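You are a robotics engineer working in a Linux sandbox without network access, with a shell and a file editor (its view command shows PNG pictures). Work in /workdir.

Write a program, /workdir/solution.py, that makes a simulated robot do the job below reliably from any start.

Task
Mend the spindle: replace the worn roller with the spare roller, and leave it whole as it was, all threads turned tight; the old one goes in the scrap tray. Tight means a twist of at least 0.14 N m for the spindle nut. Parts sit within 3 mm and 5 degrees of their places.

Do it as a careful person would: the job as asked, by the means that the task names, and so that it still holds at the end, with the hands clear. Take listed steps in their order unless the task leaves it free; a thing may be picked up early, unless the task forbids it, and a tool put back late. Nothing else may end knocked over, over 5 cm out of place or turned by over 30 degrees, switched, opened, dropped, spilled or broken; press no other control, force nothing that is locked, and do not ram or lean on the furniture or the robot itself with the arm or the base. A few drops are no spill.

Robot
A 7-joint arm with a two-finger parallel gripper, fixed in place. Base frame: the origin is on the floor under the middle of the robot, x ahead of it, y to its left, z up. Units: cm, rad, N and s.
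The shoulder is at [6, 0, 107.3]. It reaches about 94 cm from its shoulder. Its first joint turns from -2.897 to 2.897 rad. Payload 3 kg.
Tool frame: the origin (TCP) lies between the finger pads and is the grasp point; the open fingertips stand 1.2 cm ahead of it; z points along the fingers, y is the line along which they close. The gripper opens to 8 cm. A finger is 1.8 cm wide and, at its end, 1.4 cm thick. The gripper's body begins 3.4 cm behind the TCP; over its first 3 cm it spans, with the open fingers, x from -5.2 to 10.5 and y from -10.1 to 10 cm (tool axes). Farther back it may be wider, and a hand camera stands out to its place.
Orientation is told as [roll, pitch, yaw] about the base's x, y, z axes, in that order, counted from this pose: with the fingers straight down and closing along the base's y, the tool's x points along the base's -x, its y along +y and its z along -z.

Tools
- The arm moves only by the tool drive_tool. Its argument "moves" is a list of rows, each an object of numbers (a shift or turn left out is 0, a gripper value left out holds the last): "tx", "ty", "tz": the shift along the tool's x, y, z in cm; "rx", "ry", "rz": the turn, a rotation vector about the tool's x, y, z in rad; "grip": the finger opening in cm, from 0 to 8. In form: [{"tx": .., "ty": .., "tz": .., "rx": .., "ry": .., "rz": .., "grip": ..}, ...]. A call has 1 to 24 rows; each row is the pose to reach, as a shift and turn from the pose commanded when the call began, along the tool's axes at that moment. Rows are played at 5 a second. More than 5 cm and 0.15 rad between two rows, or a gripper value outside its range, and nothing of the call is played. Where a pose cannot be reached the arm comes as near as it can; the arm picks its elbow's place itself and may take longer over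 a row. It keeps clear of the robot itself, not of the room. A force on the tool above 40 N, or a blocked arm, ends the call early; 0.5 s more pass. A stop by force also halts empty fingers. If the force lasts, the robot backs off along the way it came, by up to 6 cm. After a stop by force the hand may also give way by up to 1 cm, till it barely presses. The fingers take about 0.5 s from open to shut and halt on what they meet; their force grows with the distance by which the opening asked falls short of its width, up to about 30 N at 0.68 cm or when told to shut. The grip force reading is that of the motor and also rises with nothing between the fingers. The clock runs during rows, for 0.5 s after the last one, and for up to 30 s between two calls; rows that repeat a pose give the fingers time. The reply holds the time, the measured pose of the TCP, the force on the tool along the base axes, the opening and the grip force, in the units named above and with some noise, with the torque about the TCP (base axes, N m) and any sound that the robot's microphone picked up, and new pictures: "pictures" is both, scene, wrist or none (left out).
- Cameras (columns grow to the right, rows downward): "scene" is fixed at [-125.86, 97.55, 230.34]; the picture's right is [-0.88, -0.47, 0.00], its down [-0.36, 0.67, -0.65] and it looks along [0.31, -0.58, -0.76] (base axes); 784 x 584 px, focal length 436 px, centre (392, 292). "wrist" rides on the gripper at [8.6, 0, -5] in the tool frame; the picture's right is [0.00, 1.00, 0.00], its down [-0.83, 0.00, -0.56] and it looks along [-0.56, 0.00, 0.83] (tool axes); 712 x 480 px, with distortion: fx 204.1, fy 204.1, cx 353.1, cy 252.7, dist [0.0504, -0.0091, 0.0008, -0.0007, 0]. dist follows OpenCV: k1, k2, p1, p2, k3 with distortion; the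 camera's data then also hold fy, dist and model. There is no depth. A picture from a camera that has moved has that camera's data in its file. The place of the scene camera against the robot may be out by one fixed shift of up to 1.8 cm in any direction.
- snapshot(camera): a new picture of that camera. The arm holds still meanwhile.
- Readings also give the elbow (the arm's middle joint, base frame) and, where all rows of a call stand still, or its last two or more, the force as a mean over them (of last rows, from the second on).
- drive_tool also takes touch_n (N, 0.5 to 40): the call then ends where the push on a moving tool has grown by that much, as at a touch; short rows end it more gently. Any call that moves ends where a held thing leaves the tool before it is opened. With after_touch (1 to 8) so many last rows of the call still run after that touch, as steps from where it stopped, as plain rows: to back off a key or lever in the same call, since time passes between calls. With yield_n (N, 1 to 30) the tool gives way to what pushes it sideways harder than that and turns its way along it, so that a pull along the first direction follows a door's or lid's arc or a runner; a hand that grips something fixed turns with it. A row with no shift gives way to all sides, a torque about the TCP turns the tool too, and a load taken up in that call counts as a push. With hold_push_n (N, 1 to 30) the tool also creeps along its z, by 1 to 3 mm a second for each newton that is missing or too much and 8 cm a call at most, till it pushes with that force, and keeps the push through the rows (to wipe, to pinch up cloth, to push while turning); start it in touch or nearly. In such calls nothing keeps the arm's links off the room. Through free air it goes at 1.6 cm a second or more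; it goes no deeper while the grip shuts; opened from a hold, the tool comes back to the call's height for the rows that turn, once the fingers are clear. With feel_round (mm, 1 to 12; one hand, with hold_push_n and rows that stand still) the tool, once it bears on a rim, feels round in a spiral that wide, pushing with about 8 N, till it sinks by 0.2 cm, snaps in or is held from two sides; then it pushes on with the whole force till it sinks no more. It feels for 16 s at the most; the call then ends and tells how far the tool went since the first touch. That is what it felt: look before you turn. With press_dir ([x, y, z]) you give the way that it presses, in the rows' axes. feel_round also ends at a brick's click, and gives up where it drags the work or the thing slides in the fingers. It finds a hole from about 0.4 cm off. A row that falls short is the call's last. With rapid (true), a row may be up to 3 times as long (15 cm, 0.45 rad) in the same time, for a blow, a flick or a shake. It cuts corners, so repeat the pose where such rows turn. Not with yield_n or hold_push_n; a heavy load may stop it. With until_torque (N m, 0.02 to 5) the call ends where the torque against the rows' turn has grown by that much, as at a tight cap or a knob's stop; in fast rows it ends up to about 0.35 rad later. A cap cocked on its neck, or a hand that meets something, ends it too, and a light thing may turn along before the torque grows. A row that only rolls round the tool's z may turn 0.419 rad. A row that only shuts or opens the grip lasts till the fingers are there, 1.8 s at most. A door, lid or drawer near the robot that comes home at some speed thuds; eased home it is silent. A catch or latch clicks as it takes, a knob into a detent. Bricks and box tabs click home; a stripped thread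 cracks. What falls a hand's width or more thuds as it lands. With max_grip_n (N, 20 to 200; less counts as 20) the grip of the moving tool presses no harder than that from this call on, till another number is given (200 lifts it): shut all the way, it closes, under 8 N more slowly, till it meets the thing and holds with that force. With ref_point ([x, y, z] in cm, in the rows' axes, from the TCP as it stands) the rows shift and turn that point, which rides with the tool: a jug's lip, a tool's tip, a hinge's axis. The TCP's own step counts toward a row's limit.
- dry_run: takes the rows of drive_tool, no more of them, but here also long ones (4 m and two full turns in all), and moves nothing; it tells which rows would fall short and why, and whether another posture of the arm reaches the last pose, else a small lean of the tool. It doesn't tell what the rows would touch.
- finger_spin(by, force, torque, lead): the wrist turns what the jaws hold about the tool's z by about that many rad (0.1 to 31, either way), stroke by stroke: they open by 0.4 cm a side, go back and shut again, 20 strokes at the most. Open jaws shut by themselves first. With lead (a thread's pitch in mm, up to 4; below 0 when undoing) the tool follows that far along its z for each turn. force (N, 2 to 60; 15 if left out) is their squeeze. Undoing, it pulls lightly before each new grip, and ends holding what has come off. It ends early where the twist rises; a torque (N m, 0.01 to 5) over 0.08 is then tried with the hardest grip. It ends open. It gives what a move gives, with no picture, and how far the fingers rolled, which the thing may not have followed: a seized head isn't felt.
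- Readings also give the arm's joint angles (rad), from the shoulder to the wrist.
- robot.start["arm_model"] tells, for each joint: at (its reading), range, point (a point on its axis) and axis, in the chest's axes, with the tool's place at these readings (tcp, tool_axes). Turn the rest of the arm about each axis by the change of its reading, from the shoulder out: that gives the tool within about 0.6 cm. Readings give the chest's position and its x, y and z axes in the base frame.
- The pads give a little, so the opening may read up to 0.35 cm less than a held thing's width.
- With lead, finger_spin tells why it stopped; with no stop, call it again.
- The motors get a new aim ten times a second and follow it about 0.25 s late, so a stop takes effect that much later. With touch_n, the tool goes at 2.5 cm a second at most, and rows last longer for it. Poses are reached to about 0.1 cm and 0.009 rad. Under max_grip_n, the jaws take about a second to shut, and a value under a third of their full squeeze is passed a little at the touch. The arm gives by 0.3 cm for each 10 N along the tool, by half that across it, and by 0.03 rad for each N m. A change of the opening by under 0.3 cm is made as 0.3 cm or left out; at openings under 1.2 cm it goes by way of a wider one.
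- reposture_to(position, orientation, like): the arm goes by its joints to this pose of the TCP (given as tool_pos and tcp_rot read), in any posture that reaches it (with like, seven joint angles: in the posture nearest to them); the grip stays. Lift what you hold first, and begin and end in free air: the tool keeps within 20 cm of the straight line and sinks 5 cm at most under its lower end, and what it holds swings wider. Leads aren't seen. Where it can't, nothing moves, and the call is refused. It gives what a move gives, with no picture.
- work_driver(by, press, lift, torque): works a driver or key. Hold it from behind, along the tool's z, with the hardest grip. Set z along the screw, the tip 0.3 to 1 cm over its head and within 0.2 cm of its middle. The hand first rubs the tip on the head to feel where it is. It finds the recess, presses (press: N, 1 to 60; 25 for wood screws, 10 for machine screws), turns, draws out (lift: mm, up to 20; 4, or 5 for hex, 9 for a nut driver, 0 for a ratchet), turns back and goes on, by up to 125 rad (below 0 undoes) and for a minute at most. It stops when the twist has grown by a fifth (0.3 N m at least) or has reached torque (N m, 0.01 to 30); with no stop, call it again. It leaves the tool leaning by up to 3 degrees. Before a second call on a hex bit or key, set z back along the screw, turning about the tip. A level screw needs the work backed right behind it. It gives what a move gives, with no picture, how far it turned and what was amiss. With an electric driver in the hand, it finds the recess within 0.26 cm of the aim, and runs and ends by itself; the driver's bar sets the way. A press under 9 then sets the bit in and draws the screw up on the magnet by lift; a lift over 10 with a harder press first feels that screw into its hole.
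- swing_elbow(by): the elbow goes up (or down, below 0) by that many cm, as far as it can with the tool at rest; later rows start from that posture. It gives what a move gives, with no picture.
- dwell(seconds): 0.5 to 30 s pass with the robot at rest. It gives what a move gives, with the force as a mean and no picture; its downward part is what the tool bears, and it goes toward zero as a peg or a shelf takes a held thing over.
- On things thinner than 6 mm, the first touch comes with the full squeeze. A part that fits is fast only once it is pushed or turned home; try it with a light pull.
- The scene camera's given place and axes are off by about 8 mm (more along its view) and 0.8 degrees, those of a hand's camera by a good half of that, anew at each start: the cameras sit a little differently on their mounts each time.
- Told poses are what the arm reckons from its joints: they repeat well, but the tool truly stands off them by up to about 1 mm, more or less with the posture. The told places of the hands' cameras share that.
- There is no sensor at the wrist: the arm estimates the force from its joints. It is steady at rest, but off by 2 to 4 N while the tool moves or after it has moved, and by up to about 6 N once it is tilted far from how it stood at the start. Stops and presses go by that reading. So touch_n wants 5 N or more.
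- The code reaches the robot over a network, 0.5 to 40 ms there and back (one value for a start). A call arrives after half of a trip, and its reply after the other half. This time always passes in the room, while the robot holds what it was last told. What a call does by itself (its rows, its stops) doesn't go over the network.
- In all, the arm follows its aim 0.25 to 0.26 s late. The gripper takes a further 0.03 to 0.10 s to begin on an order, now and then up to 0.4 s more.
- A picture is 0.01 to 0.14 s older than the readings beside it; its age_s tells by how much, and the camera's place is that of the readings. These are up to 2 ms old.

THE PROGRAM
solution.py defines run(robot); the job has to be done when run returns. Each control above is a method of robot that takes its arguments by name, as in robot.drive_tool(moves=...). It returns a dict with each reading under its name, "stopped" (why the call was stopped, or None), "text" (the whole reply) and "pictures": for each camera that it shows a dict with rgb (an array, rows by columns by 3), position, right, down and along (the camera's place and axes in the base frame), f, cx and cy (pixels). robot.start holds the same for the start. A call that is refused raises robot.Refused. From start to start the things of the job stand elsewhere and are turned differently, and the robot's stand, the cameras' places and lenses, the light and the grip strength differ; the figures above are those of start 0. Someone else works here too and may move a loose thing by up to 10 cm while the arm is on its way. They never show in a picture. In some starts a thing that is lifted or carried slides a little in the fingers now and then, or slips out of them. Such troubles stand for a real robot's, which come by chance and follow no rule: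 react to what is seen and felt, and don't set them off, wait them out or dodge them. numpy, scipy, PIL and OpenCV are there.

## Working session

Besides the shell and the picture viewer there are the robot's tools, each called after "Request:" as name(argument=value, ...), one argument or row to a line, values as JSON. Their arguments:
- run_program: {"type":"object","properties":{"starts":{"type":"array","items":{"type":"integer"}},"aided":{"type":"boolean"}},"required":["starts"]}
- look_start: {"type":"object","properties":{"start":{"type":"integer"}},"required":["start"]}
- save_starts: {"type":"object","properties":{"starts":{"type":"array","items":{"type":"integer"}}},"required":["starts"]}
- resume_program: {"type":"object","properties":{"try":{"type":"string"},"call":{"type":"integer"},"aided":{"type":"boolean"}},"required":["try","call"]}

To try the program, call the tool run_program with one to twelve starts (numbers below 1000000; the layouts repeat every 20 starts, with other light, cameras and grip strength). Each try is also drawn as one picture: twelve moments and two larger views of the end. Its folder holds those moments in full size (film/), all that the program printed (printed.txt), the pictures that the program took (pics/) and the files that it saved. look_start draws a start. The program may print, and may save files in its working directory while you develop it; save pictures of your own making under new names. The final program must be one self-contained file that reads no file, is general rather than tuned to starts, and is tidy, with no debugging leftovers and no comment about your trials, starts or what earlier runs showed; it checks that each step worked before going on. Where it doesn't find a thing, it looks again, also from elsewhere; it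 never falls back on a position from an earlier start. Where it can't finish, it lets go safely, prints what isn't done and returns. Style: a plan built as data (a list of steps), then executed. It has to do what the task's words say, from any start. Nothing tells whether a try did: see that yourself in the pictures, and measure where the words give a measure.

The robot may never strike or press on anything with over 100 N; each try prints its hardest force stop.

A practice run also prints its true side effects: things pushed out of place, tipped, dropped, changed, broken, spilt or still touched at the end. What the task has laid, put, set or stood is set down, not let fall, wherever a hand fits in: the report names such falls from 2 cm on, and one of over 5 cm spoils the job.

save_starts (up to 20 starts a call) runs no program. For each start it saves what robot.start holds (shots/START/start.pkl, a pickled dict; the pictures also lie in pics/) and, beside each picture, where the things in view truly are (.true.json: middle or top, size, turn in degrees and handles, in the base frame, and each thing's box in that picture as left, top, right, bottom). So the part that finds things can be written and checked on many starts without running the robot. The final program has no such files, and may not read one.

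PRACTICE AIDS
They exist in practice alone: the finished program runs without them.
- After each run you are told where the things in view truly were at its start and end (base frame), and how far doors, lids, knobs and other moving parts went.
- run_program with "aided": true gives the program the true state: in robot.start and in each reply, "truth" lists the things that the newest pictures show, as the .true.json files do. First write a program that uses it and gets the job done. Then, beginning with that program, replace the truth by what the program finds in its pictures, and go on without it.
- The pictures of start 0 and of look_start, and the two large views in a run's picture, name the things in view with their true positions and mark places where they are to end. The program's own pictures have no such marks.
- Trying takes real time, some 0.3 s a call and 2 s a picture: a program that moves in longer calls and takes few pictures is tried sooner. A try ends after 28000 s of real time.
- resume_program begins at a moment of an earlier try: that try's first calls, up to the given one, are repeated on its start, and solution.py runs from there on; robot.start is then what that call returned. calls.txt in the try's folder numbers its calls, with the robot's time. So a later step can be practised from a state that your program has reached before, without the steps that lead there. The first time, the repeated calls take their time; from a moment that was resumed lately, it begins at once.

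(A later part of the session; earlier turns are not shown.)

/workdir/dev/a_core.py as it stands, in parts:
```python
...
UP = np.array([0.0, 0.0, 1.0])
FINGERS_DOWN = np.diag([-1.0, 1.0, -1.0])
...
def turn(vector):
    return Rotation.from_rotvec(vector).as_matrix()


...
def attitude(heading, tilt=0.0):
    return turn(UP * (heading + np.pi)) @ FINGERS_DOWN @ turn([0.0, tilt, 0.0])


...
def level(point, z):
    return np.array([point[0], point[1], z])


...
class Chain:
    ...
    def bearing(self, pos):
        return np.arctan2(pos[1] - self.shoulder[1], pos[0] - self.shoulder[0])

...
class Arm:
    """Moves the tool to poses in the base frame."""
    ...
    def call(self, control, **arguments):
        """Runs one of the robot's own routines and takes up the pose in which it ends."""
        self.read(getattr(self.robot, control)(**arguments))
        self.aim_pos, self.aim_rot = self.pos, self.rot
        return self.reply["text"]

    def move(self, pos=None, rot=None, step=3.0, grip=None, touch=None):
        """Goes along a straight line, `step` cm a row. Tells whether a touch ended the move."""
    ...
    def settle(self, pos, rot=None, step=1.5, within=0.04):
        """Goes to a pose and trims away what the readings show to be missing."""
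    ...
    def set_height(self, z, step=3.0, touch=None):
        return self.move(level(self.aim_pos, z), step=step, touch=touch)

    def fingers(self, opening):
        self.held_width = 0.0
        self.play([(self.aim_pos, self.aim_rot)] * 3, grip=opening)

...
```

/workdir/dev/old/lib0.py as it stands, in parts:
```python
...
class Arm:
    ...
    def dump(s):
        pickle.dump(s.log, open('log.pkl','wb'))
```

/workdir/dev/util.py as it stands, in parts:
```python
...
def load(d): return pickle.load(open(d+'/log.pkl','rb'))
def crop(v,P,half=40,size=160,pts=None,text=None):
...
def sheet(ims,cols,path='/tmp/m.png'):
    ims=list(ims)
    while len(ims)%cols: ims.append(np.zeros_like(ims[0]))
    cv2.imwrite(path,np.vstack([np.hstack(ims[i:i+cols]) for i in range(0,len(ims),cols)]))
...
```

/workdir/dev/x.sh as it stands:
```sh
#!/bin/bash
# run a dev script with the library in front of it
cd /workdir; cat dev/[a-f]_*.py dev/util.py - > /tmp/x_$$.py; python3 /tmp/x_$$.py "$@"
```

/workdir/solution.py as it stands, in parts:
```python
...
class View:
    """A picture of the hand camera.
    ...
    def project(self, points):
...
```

View /tmp/m.png

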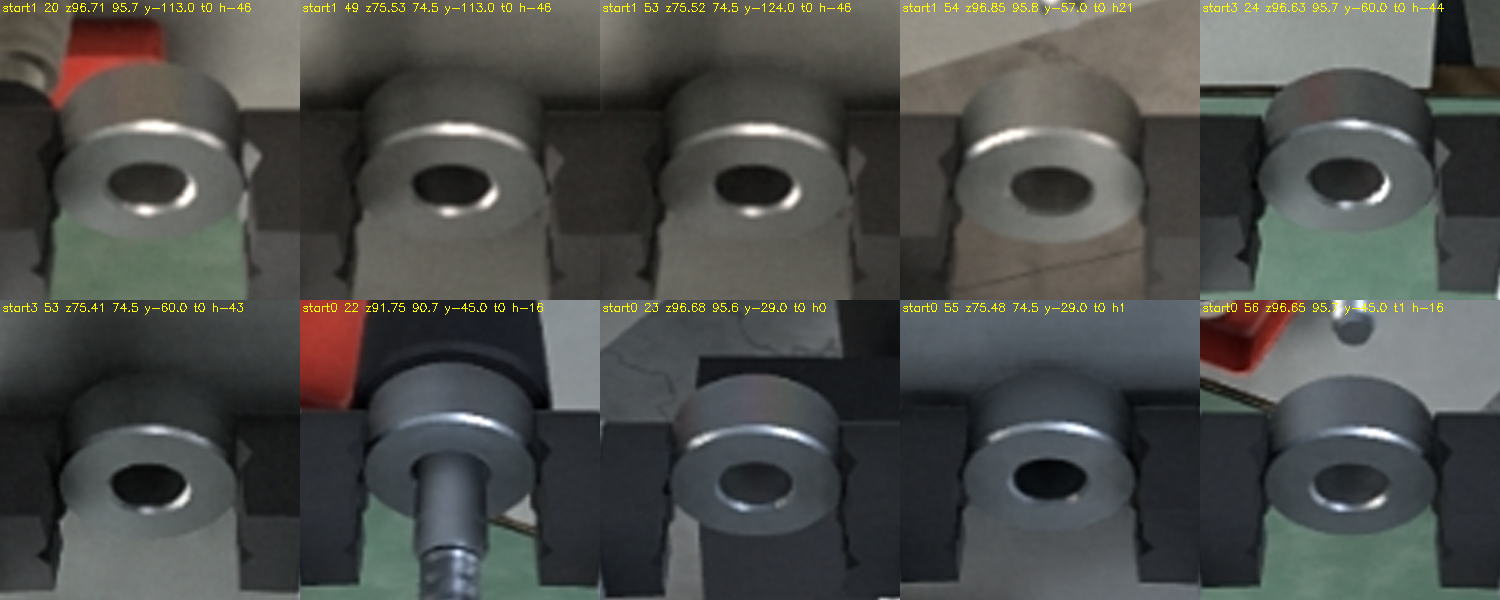

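```bash
cd /workdir; cat > dev/t1.py <<'EOF'
import pickle
def run(robot):
    arm=Arm(robot); rot=arm.rot; p0=arm.pos.copy()
    def where(n):
        o=robot.snapshot(camera='wrist'); return [x for x in o['truth'] if x['name']==n][0]
    for k in range(10):
        try:
            arm.held_width=arm.opening
            arm.set_height(90,step=1.2); arm.move(arm.aim_pos+[3,-3,0],step=1); arm.move(arm.aim_pos-[3,-3,0],step=1)
            arm.call('dwell',seconds=3)
            t=where('steel collar'); print(k,round(arm.pos[2]-t['centre'][2],2),t['tilt'],arm.opening,end='; ')
            arm.set_height(76.2,step=2); arm.set_height(75,step=.15,touch=8); arm.fingers(4.5)
        except Slipped:
            print(k,'SLIP',arm.pos,end='; '); arm.fingers(4.5)
            t=where('steel collar'); arm.move(level(t['centre'],80)); 
            if t['tilt']: break
            p0=level(t['centre'],p0[2])
        arm.settle(p0,rot); arm.fingers(0)
    arm.fingers(4.5); arm.set_height(110)
    sc=robot.snapshot(camera='scene')['pictures']['scene']; C=np.array(sc['position']); print(C)
    d=(C-arm.chain.shoulder); d/=np.linalg.norm(d); p=arm.chain.shoulder+d*62; out=[]
    for roll in (0,.5*np.pi,np.pi,1.5*np.pi):
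      for zdir in ('toward','side'):
        z=d if zdir=='toward' else np.cross(d,UP)/np.linalg.norm(np.cross(d,UP))
        x=np.cross(z,np.cross(UP,z)) if zdir=='toward' else d; x=x/np.linalg.norm(x)
        R=np.column_stack([x,np.cross(z,x),z])@turn([0,0,roll])
        if zdir=='toward' and roll>0: continue
        try: arm.call('reposture_to',position=(p+(d*18 if zdir=='toward' else 0)).tolist(),orientation=Rotation.from_matrix(R@FINGERS_DOWN).as_euler('xyz').tolist())
        except robot.Refused as e: print('refused',roll,zdir); continue
        out.append((robot.snapshot(camera='scene')['pictures']['scene'],arm.pos,arm.rot))
    pickle.dump(out,open('log.pkl','wb'))
EOF
cat dev/a_core.py dev/t1.py > solution.py
```

```text
(no output)
```

Request:
resume_program(
  try="014_start1",
  call=211,
  aided=true,
)

```text
start 1: the program ran to its end; ended at 721 s after 112 calls; force stops 0; side effects: none; picture: runs/015_start1/film.png
truly, at the start (base frame, cm): rubber roller middle [14.3, 56.7, 79.3], turned -45.0 degrees; nylon spacer middle [14.3, 56.7, 81.6], turned -45.0 degrees; spare roller middle [33.4, 38.1, 75.7], turned 23.0 degrees; nylon spacer middle [14.3, 56.7, 86.2], turned -45.0 degrees; rubber roller middle [14.3, 56.7, 88.5], turned -45.0 degrees; steel collar middle [14.3, 56.7, 90.7], turned -45.0 degrees; bronze bush middle [14.3, 56.7, 91.8], turned -45.0 degrees; spindle nut middle [14.3, 56.7, 93.1], turned -45.0 degrees; worn roller middle [14.3, 56.7, 83.9], turned -45.0 degrees; scrap tray top [3.7, 67.3, 74.4], turned -45.0 degrees; diary middle [39.6, 33.2, 74.8], turned -47.0 degrees; jotter middle [31.3, 24.9, 74.8], turned -42.0 degrees
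truly, at the end (base frame, cm): rubber roller middle [14.3, 56.7, 79.3], turned -45.0 degrees; nylon spacer middle [14.3, 56.7, 81.6], turned -45.0 degrees; spare roller middle [14.3, 56.7, 83.9], turned 26.0 degrees; steel collar middle [17.9, 44.3, 74.5], turned -121.0 degrees; bronze bush middle [0.9, 49.2, 74.6], turned -31.0 degrees; spindle nut middle [26.3, 52.3, 74.7], turned -67.0 degrees
truly, parts that move: brown mailer left inner wall turns from 90 (shut) to 0 (open) degrees: 0 at the start, 0 to 0 on the way, 0 at the end; brown mailer left wall top turns from 90 (shut) to 0 (open) degrees: 0 at the start, 0 to 0 on the way, 0 at the end; brown mailer left outer wall turns from 90 (shut) to 0 (open) degrees: -0 at the start, -0 to -0 on the way, -0 at the end
0 SLIP [18.73 44.8  86.52]; 1 0.94 0 2.46; 2 1.08 0 2.41; 3 1.05 0 2.44; 4 1.01 0 2.44; 5 SLIP [18.59 45.12 83.47]; 6 0.99 0 2.49; 7 0.92 0 2.49; 8 1.04 0 2.49; 9 SLIP [17.81 44.36 84.52]; [ 91.13 -27.03 127.53]
refused 0 toward
```

```bash
cd /workdir; cat > dev/t1.py <<'EOF'
def run(robot):
    arm=Arm(robot); rot=arm.rot
    def where(n):
        o=robot.snapshot(camera='wrist'); return [x for x in o['truth'] if x['name']==n][0]
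    arm.fingers(4.5)
    for label,n,z,grip in (('bush','bronze bush',75.53,0),('nut','spindle nut',75.53,0),('collar deep','steel collar',75.33,0),('collar soft','steel collar',75.53,2.1)):
        arm.set_height(98); t=where(n); rot=attitude(arm.chain.bearing(t['centre'])-(2.1 if 'collar' in n else 1.05)); arm.move(level(t['centre'],98),rot); print('\n',label,end=': ')
        for k in range(12):
            t=where(n)
            if t['tilt']>20: print('lying'); break
            arm.move(level(t['centre'],78),rot); arm.settle(level(t['centre'],z),rot); arm.fingers(grip)
            if k==0: print('F',arm.reply['grasp_force'],end=' ')
            try:
                arm.held_width=arm.opening
                arm.set_height(90,step=1.2); arm.move(arm.aim_pos+[2,-2,0],step=1); arm.move(arm.aim_pos-[2,-2,0],step=1)
                arm.set_height(76.2,step=2); arm.set_height(75,step=.15,touch=8); print('.',end='')
            except Slipped:
                print(' S%.0f '%arm.pos[2],end='')
            arm.fingers(4.7); arm.set_height(82)
EOF
cat dev/a_core.py dev/t1.py > solution.py
dev/x.sh <<'EOF'
ims=[]
for pic,pos,rot in load('runs/015_start1'):
    v=View(pic,np.zeros(6),(np.zeros(3),np.eye(3)),0); c=pos+rot@[0,0,-9]
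    half=95;size=570; im=crop(v,c,half,size); s=size/(2*half); c0=v.project(c)
    d=(v.pos-c)@rot; ax=0 if abs(d[1])>abs(d[0]) else 1
    for a in range(-12,13,4):
      for z in range(-24,3,4):
        p=np.zeros(3); p[ax]=a; p[2]=z; q=(v.project(pos+rot@p)-c0)*s+size/2
        cv2.circle(im,tuple(q.astype(int).tolist()),2,(0,255,0) if a or z else (0,0,255),-1)
        if z==0: cv2.putText(im,'xy'[ax]+str(a),tuple((q+3).astype(int).tolist()),0,0.4,(0,255,255),1)
    cv2.putText(im,str(d.round()),(2,12),0,0.5,(0,255,255),1); ims.append(im)
sheet(ims,2)
EOF
```

```text
(no output)
```

View /tmp/m.png

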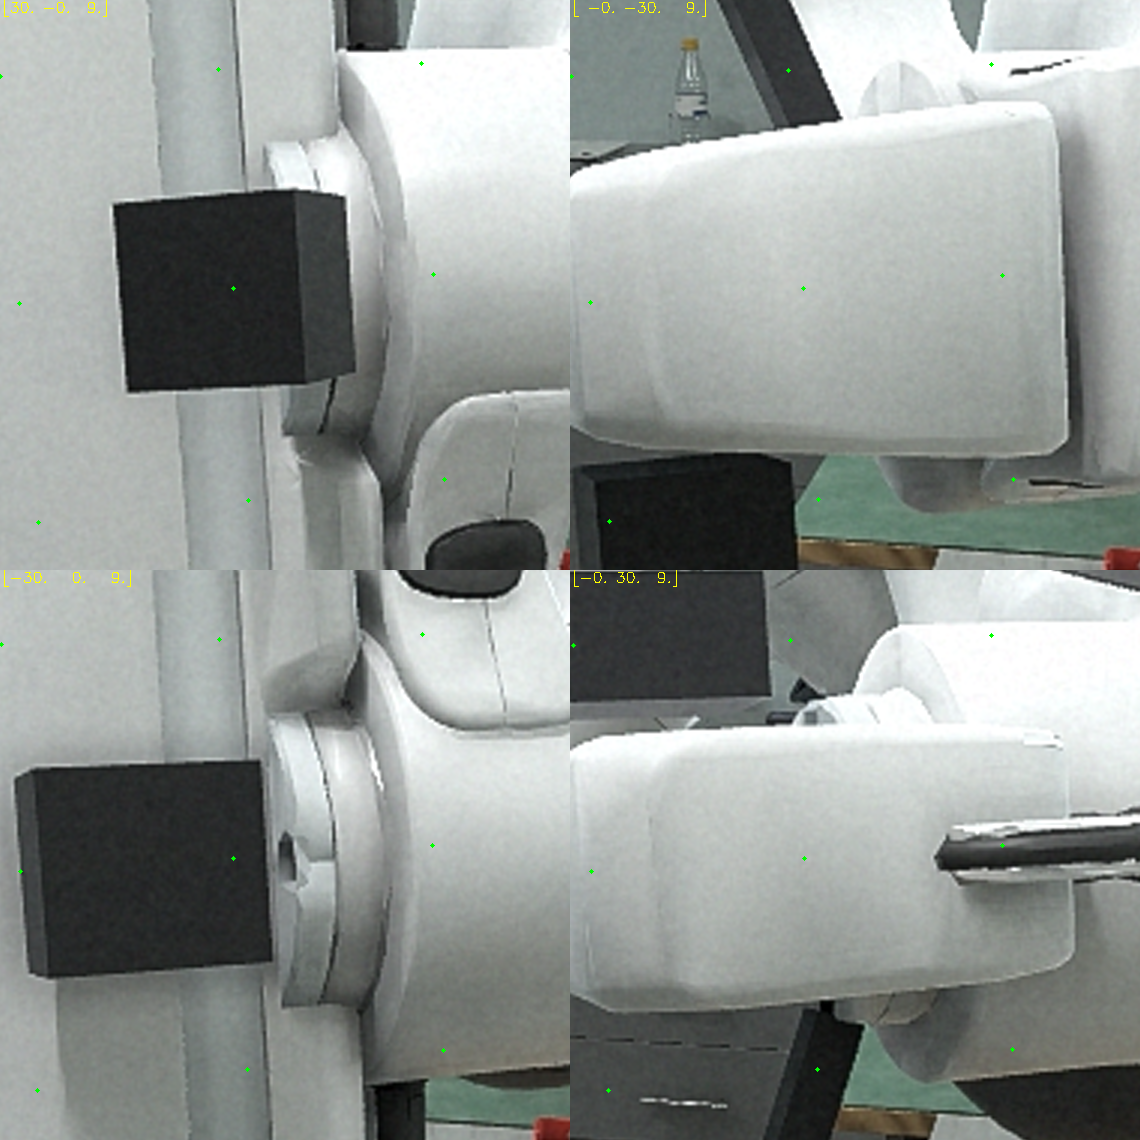

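Request:
resume_program(
  try="014_start1",
  call=211,
  aided=true,
)

```text
start 1: the program ran to its end; ended at 1348 s after 602 calls; force stops 0; side effects: none; picture: runs/016_start1/film.png
truly, at the start (base frame, cm): rubber roller middle [14.3, 56.7, 79.3], turned -45.0 degrees; nylon spacer middle [14.3, 56.7, 81.6], turned -45.0 degrees; spare roller middle [33.4, 38.1, 75.7], turned 23.0 degrees; nylon spacer middle [14.3, 56.7, 86.2], turned -45.0 degrees; rubber roller middle [14.3, 56.7, 88.5], turned -45.0 degrees; steel collar middle [14.3, 56.7, 90.7], turned -45.0 degrees; bronze bush middle [14.3, 56.7, 91.8], turned -45.0 degrees; spindle nut middle [14.3, 56.7, 93.1], turned -45.0 degrees; worn roller middle [14.3, 56.7, 83.9], turned -45.0 degrees; scrap tray top [3.7, 67.3, 74.4], turned -45.0 degrees; diary middle [39.6, 33.2, 74.8], turned -47.0 degrees; jotter middle [31.3, 24.9, 74.8], turned -42.0 degrees
truly, at the end (base frame, cm): rubber roller middle [14.3, 56.7, 79.3], turned -45.0 degrees; nylon spacer middle [14.3, 56.7, 81.6], turned -45.0 degrees; spare roller middle [14.3, 56.7, 83.9], turned 26.0 degrees; steel collar middle [18.8, 44.4, 74.5], turned -118.0 degrees; bronze bush middle [0.9, 49.3, 74.6], turned -32.0 degrees; spindle nut middle [26.4, 52.5, 74.7], turned -67.0 degrees; worn roller middle [3.4, 67.0, 76.1], turned -38.0 degrees; scrap tray top [3.7, 67.3, 74.4], turned -45.0 degrees; jotter middle [31.3, 24.9, 74.8], turned -42.0 degrees; diary middle [39.6, 33.2, 74.8], turned -47.0 degrees; scrap tray middle [3.7, 67.3, 75.5], turned -45.0 degrees; planner middle [47.9, 41.6, 74.8], turned -41.0 degrees; brown mailer left inner wall middle [43.1, 22.9, 74.1], turned to 0.0 degrees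 (shut 90.0, open 0.0); brown mailer left wall top middle [45.6, 20.4, 74.1], turned to 0.0 degrees (shut 90.0, open 0.0); leaflet middle [47.4, 71.2, 87.3], turned -34.0 degrees; brown mailer left outer wall middle [48.1, 17.9, 74.1], turned to -0.0 degrees (shut 90.0, open 0.0)
truly, parts that move: brown mailer left inner wall turns from 90 (shut) to 0 (open) degrees: 0 at the start, 0 to 0 on the way, 0 at the end; brown mailer left wall top turns from 90 (shut) to 0 (open) degrees: 0 at the start, 0 to 0 on the way, 0 at the end; brown mailer left outer wall turns from 90 (shut) to 0 (open) degrees: -0 at the start, -0 to -0 on the way, -0 at the end; brown mailer left front ear turns from 90 (shut) to 0 (open) degrees: -0 at the start, -0 to -0 on the way, -0 at the end; brown mailer left back ear turns from 90 (shut) to 0 (open) degrees: 0 at the start, 0 to 0 on the way, 0 at the end

 bush: F 29.1 ............
 nut: F 29.1 ............
 collar deep: F 29.4 .. S85 .... S80 ....
 collar soft: F 11.9 ............
```

```bash
cd /workdir; ls; ls dev; wc -l dev/*.py; cat dev/build.sh dev/x.sh; cat dev/a_core.py dev/b_view.py dev/c_fit.py
```

```text
__pycache__
dev
pics
runs
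shots
solution.py
start0
a_core.py
b_view.py
build.sh
c_fit.py
d_find.py
e_scene.py
f_job.py
kin.py
mont.py
mounts.pkl
old
ortho.py
s1.py
t1.py
util.py
x.sh
z_debug.py
  240 dev/a_core.py
   73 dev/b_view.py
   56 dev/c_fit.py
  153 dev/d_find.py
  127 dev/e_scene.py
  557 dev/f_job.py
   48 dev/kin.py
   13 dev/mont.py
   31 dev/ortho.py
   25 dev/s1.py
   19 dev/t1.py
   33 dev/util.py
   31 dev/z_debug.py
 1406 total
#!/bin/bash
cd /workdir; cat dev/[a-f]_*.py dev/z_debug.py $@ > solution.py; python3 -m py_compile solution.py
#!/bin/bash
# run a dev script with the library in front of it
cd /workdir; cat dev/[a-f]_*.py dev/util.py - > /tmp/x_$$.py; python3 /tmp/x_$$.py "$@"
"""Mend the spindle: swap the worn roller for the spare one and screw the nut tight again.

Lengths are in cm and angles in rad. A part's place is the middle of its lower face (its foot).
The hand's attitude is a heading (the compass direction of its camera side) and a tilt (camera
side up). Parts near the shaft's end are gripped from above. Deeper ones are gripped with the
hand tilted, so that the shaft passes between the palm and the camera.
"""
from dataclasses import dataclass, replace

import cv2
import numpy as np
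from scipy import ndimage
from scipy.optimize import least_squares
from scipy.spatial.transform import Rotation

UP = np.array([0.0, 0.0, 1.0])
FINGERS_DOWN = np.diag([-1.0, 1.0, -1.0])
FLAT = np.eye(3)[:2]
SLANT = np.pi / 4


@dataclass(frozen=True)
class Shape:
    radius: float
    height: float
    bore: float
    colour: str
    neck: float = 0.0  # height of a slimmer boss at the foot


SHAPES = {
    "nut": Shape(1.36, 1.45, 0.44, "brass", 0.45),
    "bush": Shape(0.9, 1.2, 0.53, "bronze"),
    "collar": Shape(1.25, 1.0, 0.53, "pale"),
    "upper roller": Shape(1.6, 3.4, 0.53, "black"),
    "spacer": Shape(1.0, 1.2, 0.53, "pale"),
    "worn roller": Shape(1.6, 3.4, 0.53, "pale"),
    "spare roller": Shape(1.6, 3.4, 0.53, "black"),
}
# The hand's tilt for each part, and how high over its foot the pads end.
GRIPS = {"nut": (0.0, 0.25), "bush": (0.0, 0.25), "collar": (0.0, 0.22), "upper roller": (0.0, 2.35),
         "spacer": (SLANT, 0.22), "worn roller": (SLANT, 1.75), "spare roller": (SLANT, 1.75)}
# Heights on the spindle, counted from the top face of the tight nut.
SEATS = {"nut": -1.45, "bush": -2.68, "collar": -3.68, "upper roller": -7.07, "spacer": -8.27,
         "worn roller": -11.67, "spare roller": -11.67}
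SHAFT_END, SHAFT_SHOULDER, BENCH = -0.35, -1.48, -19.87
PITCH = 1.25  # mm
STAND = [(6.1, 0.6), (3.3, 3.8), (1.7, -BENCH)]  # radius and height of plate, gear and stack
TRAY = np.array([5.7, 5.2, 3.0])  # half length, half width, height
TRAY_FLOOR = 0.4
LEAFLET_LEAN, LEAFLET_HEIGHT = 1.0, 27.0


class Trouble(Exception):
    """A step did not work out."""


class Slipped(Trouble):
    """The held part left the fingers."""


def turn(vector):
    return Rotation.from_rotvec(vector).as_matrix()


def turn_vector(matrix):
    return Rotation.from_matrix(matrix).as_rotvec()


def attitude(heading, tilt=0.0):
    return turn(UP * (heading + np.pi)) @ FINGERS_DOWN @ turn([0.0, tilt, 0.0])


def heading_of(rot):
    return np.arctan2(rot[0, 1], -rot[1, 1])


def compass(angle):
    return np.array([np.cos(angle), np.sin(angle), 0.0])


def level(point, z):
    return np.array([point[0], point[1], z])


def apart(a, b):
    return np.linalg.norm((np.asarray(a) - np.asarray(b))[..., :2], axis=-1)


def pad_point(tilt):
    """The lowest point of the pads, in the tool frame; a gripped part's axis runs through it."""
    return np.array([-0.9 * np.sign(round(tilt, 1)), 0.0, 1.2])


def grid(*axes):
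    return np.stack(np.meshgrid(*axes, indexing="ij"), -1).reshape(-1, len(axes))


def span(reach, step):
    count = int(round(reach / step))
    return np.arange(-count, count + 1) * step


# ------------------------------------------------------------------------------------ the arm

class Chain:
    """The arm's kinematics, from the model that the robot gives."""

    def __init__(self, start):
        model, chest = start["arm_model"], np.array(start["chest position"])
        self.rest = np.array(model["at"])
        self.low, self.high = np.array(model["range"]).T
        self.points = np.array(model["point"]) + chest
        axes = np.array(model["axis"])
        self.axes = axes / np.linalg.norm(axes, axis=1, keepdims=True)
        self.tcp = np.array(model["tcp"]) + chest
        self.rot = np.array(model["tool_axes"]).T
        self.shoulder = self.points[1]

    def forward(self, joints):
        rot, shift, points, axes = np.eye(3), np.zeros(3), [], []
        for step, point, axis in zip(turn(self.axes * (joints - self.rest)[:, None]),
                                     self.points, self.axes):
            points.append(rot @ point + shift)
            axes.append(rot @ axis)
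            rot = rot @ step
            shift = points[-1] - rot @ point
        return rot @ self.tcp + shift, rot @ self.rot, np.array(points), np.array(axes)

    def bearing(self, pos):
        return np.arctan2(pos[1] - self.shoulder[1], pos[0] - self.shoulder[0])

    def wound(self, pos, rot):
        """The heading less the bearing, counted the way in which the last joint winds up."""
        return (heading_of(rot) - self.bearing(pos) + 5.5) % (2 * np.pi) - 5.5

    def solve(self, pos, rot, margin=0.15):
        """Joint angles with the elbow up, or None if they come near an end of their range."""
        joints = np.array([self.bearing(pos), 0.2, 0.0, 2.0, 0.0, 1.0, -np.pi - self.wound(pos, rot)])
        for _ in range(40):
            tcp, now, points, axes = self.forward(joints)
            error = np.r_[(pos - tcp) / 30, turn_vector(rot @ now.T)]
            if np.abs(error).max() < 2e-3:
                room = np.minimum(joints - self.low, self.high - joints).min()
                return joints if room > margin and joints[3] > 0.85 else None
            jacobian = np.vstack([np.cross(axes, tcp - points).T / 30, axes.T])
            jacobian[:, 2] = 0
            step = jacobian.T @ np.linalg.solve(jacobian @ jacobian.T + 1e-3 * np.eye(6), error)
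            joints = joints + step * min(1.0, 0.4 / np.abs(step).max())
        return None


class Arm:
    """Moves the tool to poses in the base frame."""

    def __init__(self, robot):
        self.robot = robot
        self.chain = Chain(robot.start)
        self.read(robot.start)
        self.aim_pos, self.aim_rot = self.pos, self.rot
        self.held_width = 0.0

    def read(self, reply):
        self.reply = reply
        self.pos = np.array(reply["tool_pos"], float)
        self.rot = Rotation.from_euler("xyz", reply["tcp_rot"]).as_matrix() @ FINGERS_DOWN
        self.opening = reply["opening"]
        self.joints = np.array(reply["joint angles"])

    def call(self, control, **arguments):
        """Runs one of the robot's own routines and takes up the pose in which it ends."""
        self.read(getattr(self.robot, control)(**arguments))
        self.aim_pos, self.aim_rot = self.pos, self.rot
        return self.reply["text"]

    def move(self, pos=None, rot=None, step=3.0, grip=None, touch=None):
        """Goes along a straight line, `step` cm a row. Tells whether a touch ended the move."""
        pos = self.aim_pos if pos is None else np.asarray(pos, float)
        rot = self.aim_rot if rot is None else rot
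        origin, first = self.aim_pos, self.aim_rot
        swing = (self.chain.wound(pos, rot) + self.chain.bearing(pos)
                 - self.chain.wound(origin, first) - self.chain.bearing(origin))
        rest = turn_vector((turn(UP * swing) @ first).T @ rot)
        count = int(max(np.linalg.norm(pos - origin) / step,
                        (abs(swing) + np.linalg.norm(rest)) / 0.12)) + 1
        path = [(origin + (pos - origin) * t, turn(UP * swing * t) @ first @ turn(rest * t))
                for t in np.arange(1, count + 1) / count]
        return any(self.play(path[i:i + 24], grip, touch) for i in range(0, count, 24))

    def play(self, path, grip=None, touch=None, **options):
        origin, first = self.aim_pos, self.aim_rot
        rows = [dict(zip(("tx", "ty", "tz", "rx", "ry", "rz"),
                         np.r_[first.T @ (pos - origin), turn_vector(first.T @ rot)].tolist()))
                for pos, rot in path]
        if grip is not None:
            rows[0]["grip"] = float(grip)
        if touch:
            options["touch_n"] = touch
        text = self.call("drive_tool", moves=rows, **options)
        stopped = self.reply["stopped"]
        if "left the tool" in (stopped or "") or self.opening < self.held_width - 0.6:
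            raise Slipped("the part slipped out of the fingers")
        if "out of reach" in text:
            raise Trouble("a pose is out of reach")
        if stopped and not touch:
            raise Trouble("the arm met something")
        if not stopped:
            pos, rot = path[-1]
            self.aim_pos = (pos + self.pos) / 2
            self.aim_rot = rot @ turn(turn_vector(rot.T @ self.rot) / 2)
        return bool(stopped)

    def settle(self, pos, rot=None, step=1.5, within=0.04):
        """Goes to a pose and trims away what the readings show to be missing."""
        rot = self.aim_rot if rot is None else rot
        self.move(pos, rot, step)
        for _ in range(3):
            askew = turn_vector(self.rot.T @ rot)
            if apart(pos, self.pos) < within and abs(pos[2] - self.pos[2]) < 0.08 \
                    and np.linalg.norm(askew) < 0.006:
                break
            self.move(self.aim_pos + pos - self.pos, self.aim_rot @ turn(askew))

    def set_height(self, z, step=3.0, touch=None):
        return self.move(level(self.aim_pos, z), step=step, touch=touch)

    def fingers(self, opening):
        self.held_width = 0.0
        self.play([(self.aim_pos, self.aim_rot)] * 3, grip=opening)

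    def reposture(self, pos, rot):
        """Goes by the joints to the elbow-up posture of a pose in free air."""
        joints = self.chain.solve(pos, rot, margin=0.05)
        if joints is None:
            raise Trouble("a pose is out of reach")
        try:
            self.call("reposture_to", position=np.asarray(pos, float).tolist(), like=joints.tolist(),
                      orientation=Rotation.from_matrix(rot @ FINGERS_DOWN).as_euler("xyz").tolist())
        except self.robot.Refused:
            self.move(pos, rot)


# -------------------------------------------------------------------------------- the pictures

def told_pose(picture):
    axes = np.column_stack([picture["right"], picture["down"], picture["along"]])
    return np.array(picture["position"], float), Rotation.from_matrix(axes).as_matrix()


class View:
    """A picture of the hand camera.

    `mount` holds the shift and turn that correct the camera's told pose, and `tool` the tool's pose
    in the told camera frame.
    """

    def __init__(self, picture, mount, tool, opening):
        self.told_pos, self.told_rot = told_pose(picture)
        self.tool_pos, self.tool_rot = self.told_pos + self.told_rot @ tool[0], self.told_rot @ tool[1]
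        self.opening = opening
        self.focal = np.array([picture["f"], picture.get("fy", picture["f"])])
        self.centre = np.array([picture["cx"], picture["cy"]]) - 0.5
        self.lens = np.array(picture.get("dist", np.zeros(5)), float)
        self.rgb = np.asarray(picture["rgb"])[..., :3].astype(np.float32)
        self.log = np.log(self.rgb + 0.2 * np.median(self.rgb) + 4).astype(np.float32)
        self.grey = np.median(self.log, axis=(0, 1))
        smooth = cv2.GaussianBlur(self.log, (0, 0), 0.7)
        self.slope = [cv2.Scharr(smooth, -1, 1 - i, i) / 32 for i in (0, 1)]
        self.set_mount(mount)

    def set_mount(self, mount):
        self.mount = mount
        self.pos = self.told_pos + self.told_rot @ mount[:3]
        self.rot = self.told_rot @ turn(mount[3:])

    def project(self, points):
        local = (points - self.pos) @ self.rot
        x, y = np.moveaxis(local[..., :2] / np.maximum(local[..., 2:], 1e-3), -1, 0)
        k1, k2, p1, p2, k3 = self.lens
        r2 = np.minimum(x * x + y * y, 4.5)
        gain = 1 + r2 * (k1 + r2 * (k2 + r2 * k3))
        return np.stack([x * gain + 2 * p1 * x * y + p2 * (r2 + 2 * x * x),
                         y * gain + 2 * p2 * x * y + p1 * (r2 + 2 * y * y)], -1) * self.focal + self.centre

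    def rays(self, pixels):
        matrix = np.array([[self.focal[0], 0, self.centre[0]], [0, self.focal[1], self.centre[1]], [0, 0, 1]])
        flat = cv2.undistortPoints(np.asarray(pixels, float).reshape(-1, 1, 2), matrix, self.lens)[:, 0]
        rays = np.column_stack([flat, np.ones(len(flat))]) @ self.rot.T
        return rays / np.linalg.norm(rays, axis=1, keepdims=True)

    def inside(self, pixels, border=3):
        size = np.array(self.rgb.shape[1::-1])
        return np.all((pixels > border) & (pixels < size - 1 - border), axis=-1)

    def hidden(self, points):
        """Whether the fingers or the palm stand between the camera and these points."""
        eye = (self.pos - self.tool_pos) @ self.tool_rot
        sight = (points - self.tool_pos) @ self.tool_rot - eye
        share = (1.05 - eye[0]) / np.minimum(sight[..., 0], -1e-3)
        y, z = np.abs(eye[1] + share * sight[..., 1]), eye[2] + share * sight[..., 2]
        inner = self.opening / 2 - 0.1 - (self.opening / 2) * 0.2 * (share < 0.8)
        finger = (y > inner) & (y < self.opening / 2 + 1.7 + np.maximum(-z, 0) * 1.2) & (z < 1.45)
        return (share < 1) & (finger | (z < -2.8))

    @staticmethod
    def sample(image, pixels):
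        flat = np.clip(pixels, -9, 9999).reshape(-1, 2).astype(np.float32)
        padded = np.vstack([flat, np.zeros((-len(flat) % 1024, 2), np.float32)]).reshape(-1, 1024, 2)
        values = cv2.remap(image, padded, None, cv2.INTER_CUBIC, borderMode=cv2.BORDER_REPLICATE)
        return values.reshape(-1, *image.shape[2:])[:len(flat)].reshape(*pixels.shape[:-1], *image.shape[2:])

    def colour(self, points):
        return self.sample(self.log, self.project(points))


def outline(view, shape, feet, axis):
    """Points, tangents and shares of the edges that a part shows, for many feet at once."""
    feet, length = feet + shape.neck * axis, shape.height - shape.neck
    eye = view.pos - feet
    rise = np.sum(eye * axis, -1, keepdims=True)
    near = eye - rise * axis
    away = np.linalg.norm(near, axis=-1, keepdims=True) + 1e-6
    near = near / away
    side = np.cross(axis, near)
    limb = np.arccos(np.minimum(shape.radius / away, 1.0))
    one = np.ones_like(limb)
    top, base = rise > length, rise < 0
    whole, half = np.arange(-11.5, 12) / 12, np.arange(-4.5, 5) / 5
    arcs = [(shape.radius, length * ~base, np.where(top | base, np.pi, limb) * whole, 1.0),
            (shape.bore, length * ~base, np.pi * (top | base) * whole[::2], 2.0),
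            (shape.radius, length * base, limb * half, 0.7)]
    points, tangents = [], []
    for radius, height, angles, share in arcs:
        cos, sin = np.cos(angles)[..., None], np.sin(angles)[..., None]
        points.append((feet + height * axis)[:, None] + radius * (cos * near[:, None] + sin * side[:, None]))
        tangents.append(share * radius * (angles[:, 1] - angles[:, 0])[:, None, None]
                        * (cos * side[:, None] - sin * near[:, None]))
    for sign in (-1, 1):
        rim = feet + shape.radius * (np.cos(limb) * near + sign * np.sin(limb) * side)
        points.append(rim[:, None] + (np.arange(0.5, 5) / 5 * length)[:, None] * (one * axis)[:, None])
        tangents.append(np.repeat(((limb > 0) * axis)[:, None] * length / 5, 5, axis=1))
    return np.concatenate(points, 1), np.concatenate(tangents, 1)


def edge_score(view, shape, feet, axis=UP):
    """How well the picture's edges run along a part's outline: about 0 for none, 1 for all."""
    points, tangents = outline(view, shape, feet, axis)
    pixels = view.project(points)
    along = (view.project(points + 0.01 * tangents) - pixels) * 100
    length = np.linalg.norm(along, axis=-1)
    along /= length[..., None] + 1e-9
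    gx, gy = (view.sample(slope, pixels) for slope in view.slope)
    across = np.linalg.norm(gx * along[..., 1:] - gy * along[..., :1], axis=-1)
    astray = np.linalg.norm(gx * along[..., :1] + gy * along[..., 1:], axis=-1)
    strength = (across - astray) / (across + astray + 0.12)
    weight = length * view.inside(pixels) * ~view.hidden(points)
    return np.sum(weight * strength, 1) / (weight.sum(1) + 0.2 * length.sum(1) + 1e-9) * 1.2


def climb(score, start, ways, reach, step, finest=0.01):
    """The best point on a grid round `start`, refined on finer and finer grids."""
    ways = np.atleast_2d(ways)
    while True:
        points = start + grid(*[span(r, step) for r in np.broadcast_to(reach, len(ways))]) @ ways
        scores = np.concatenate([score(points[i:i + 4000]) for i in range(0, len(points), 4000)])
        start = points[np.argmax(scores)]
        if step <= finest:
            return start, scores.max()
        reach, step = 1.5 * step, step / 2
```

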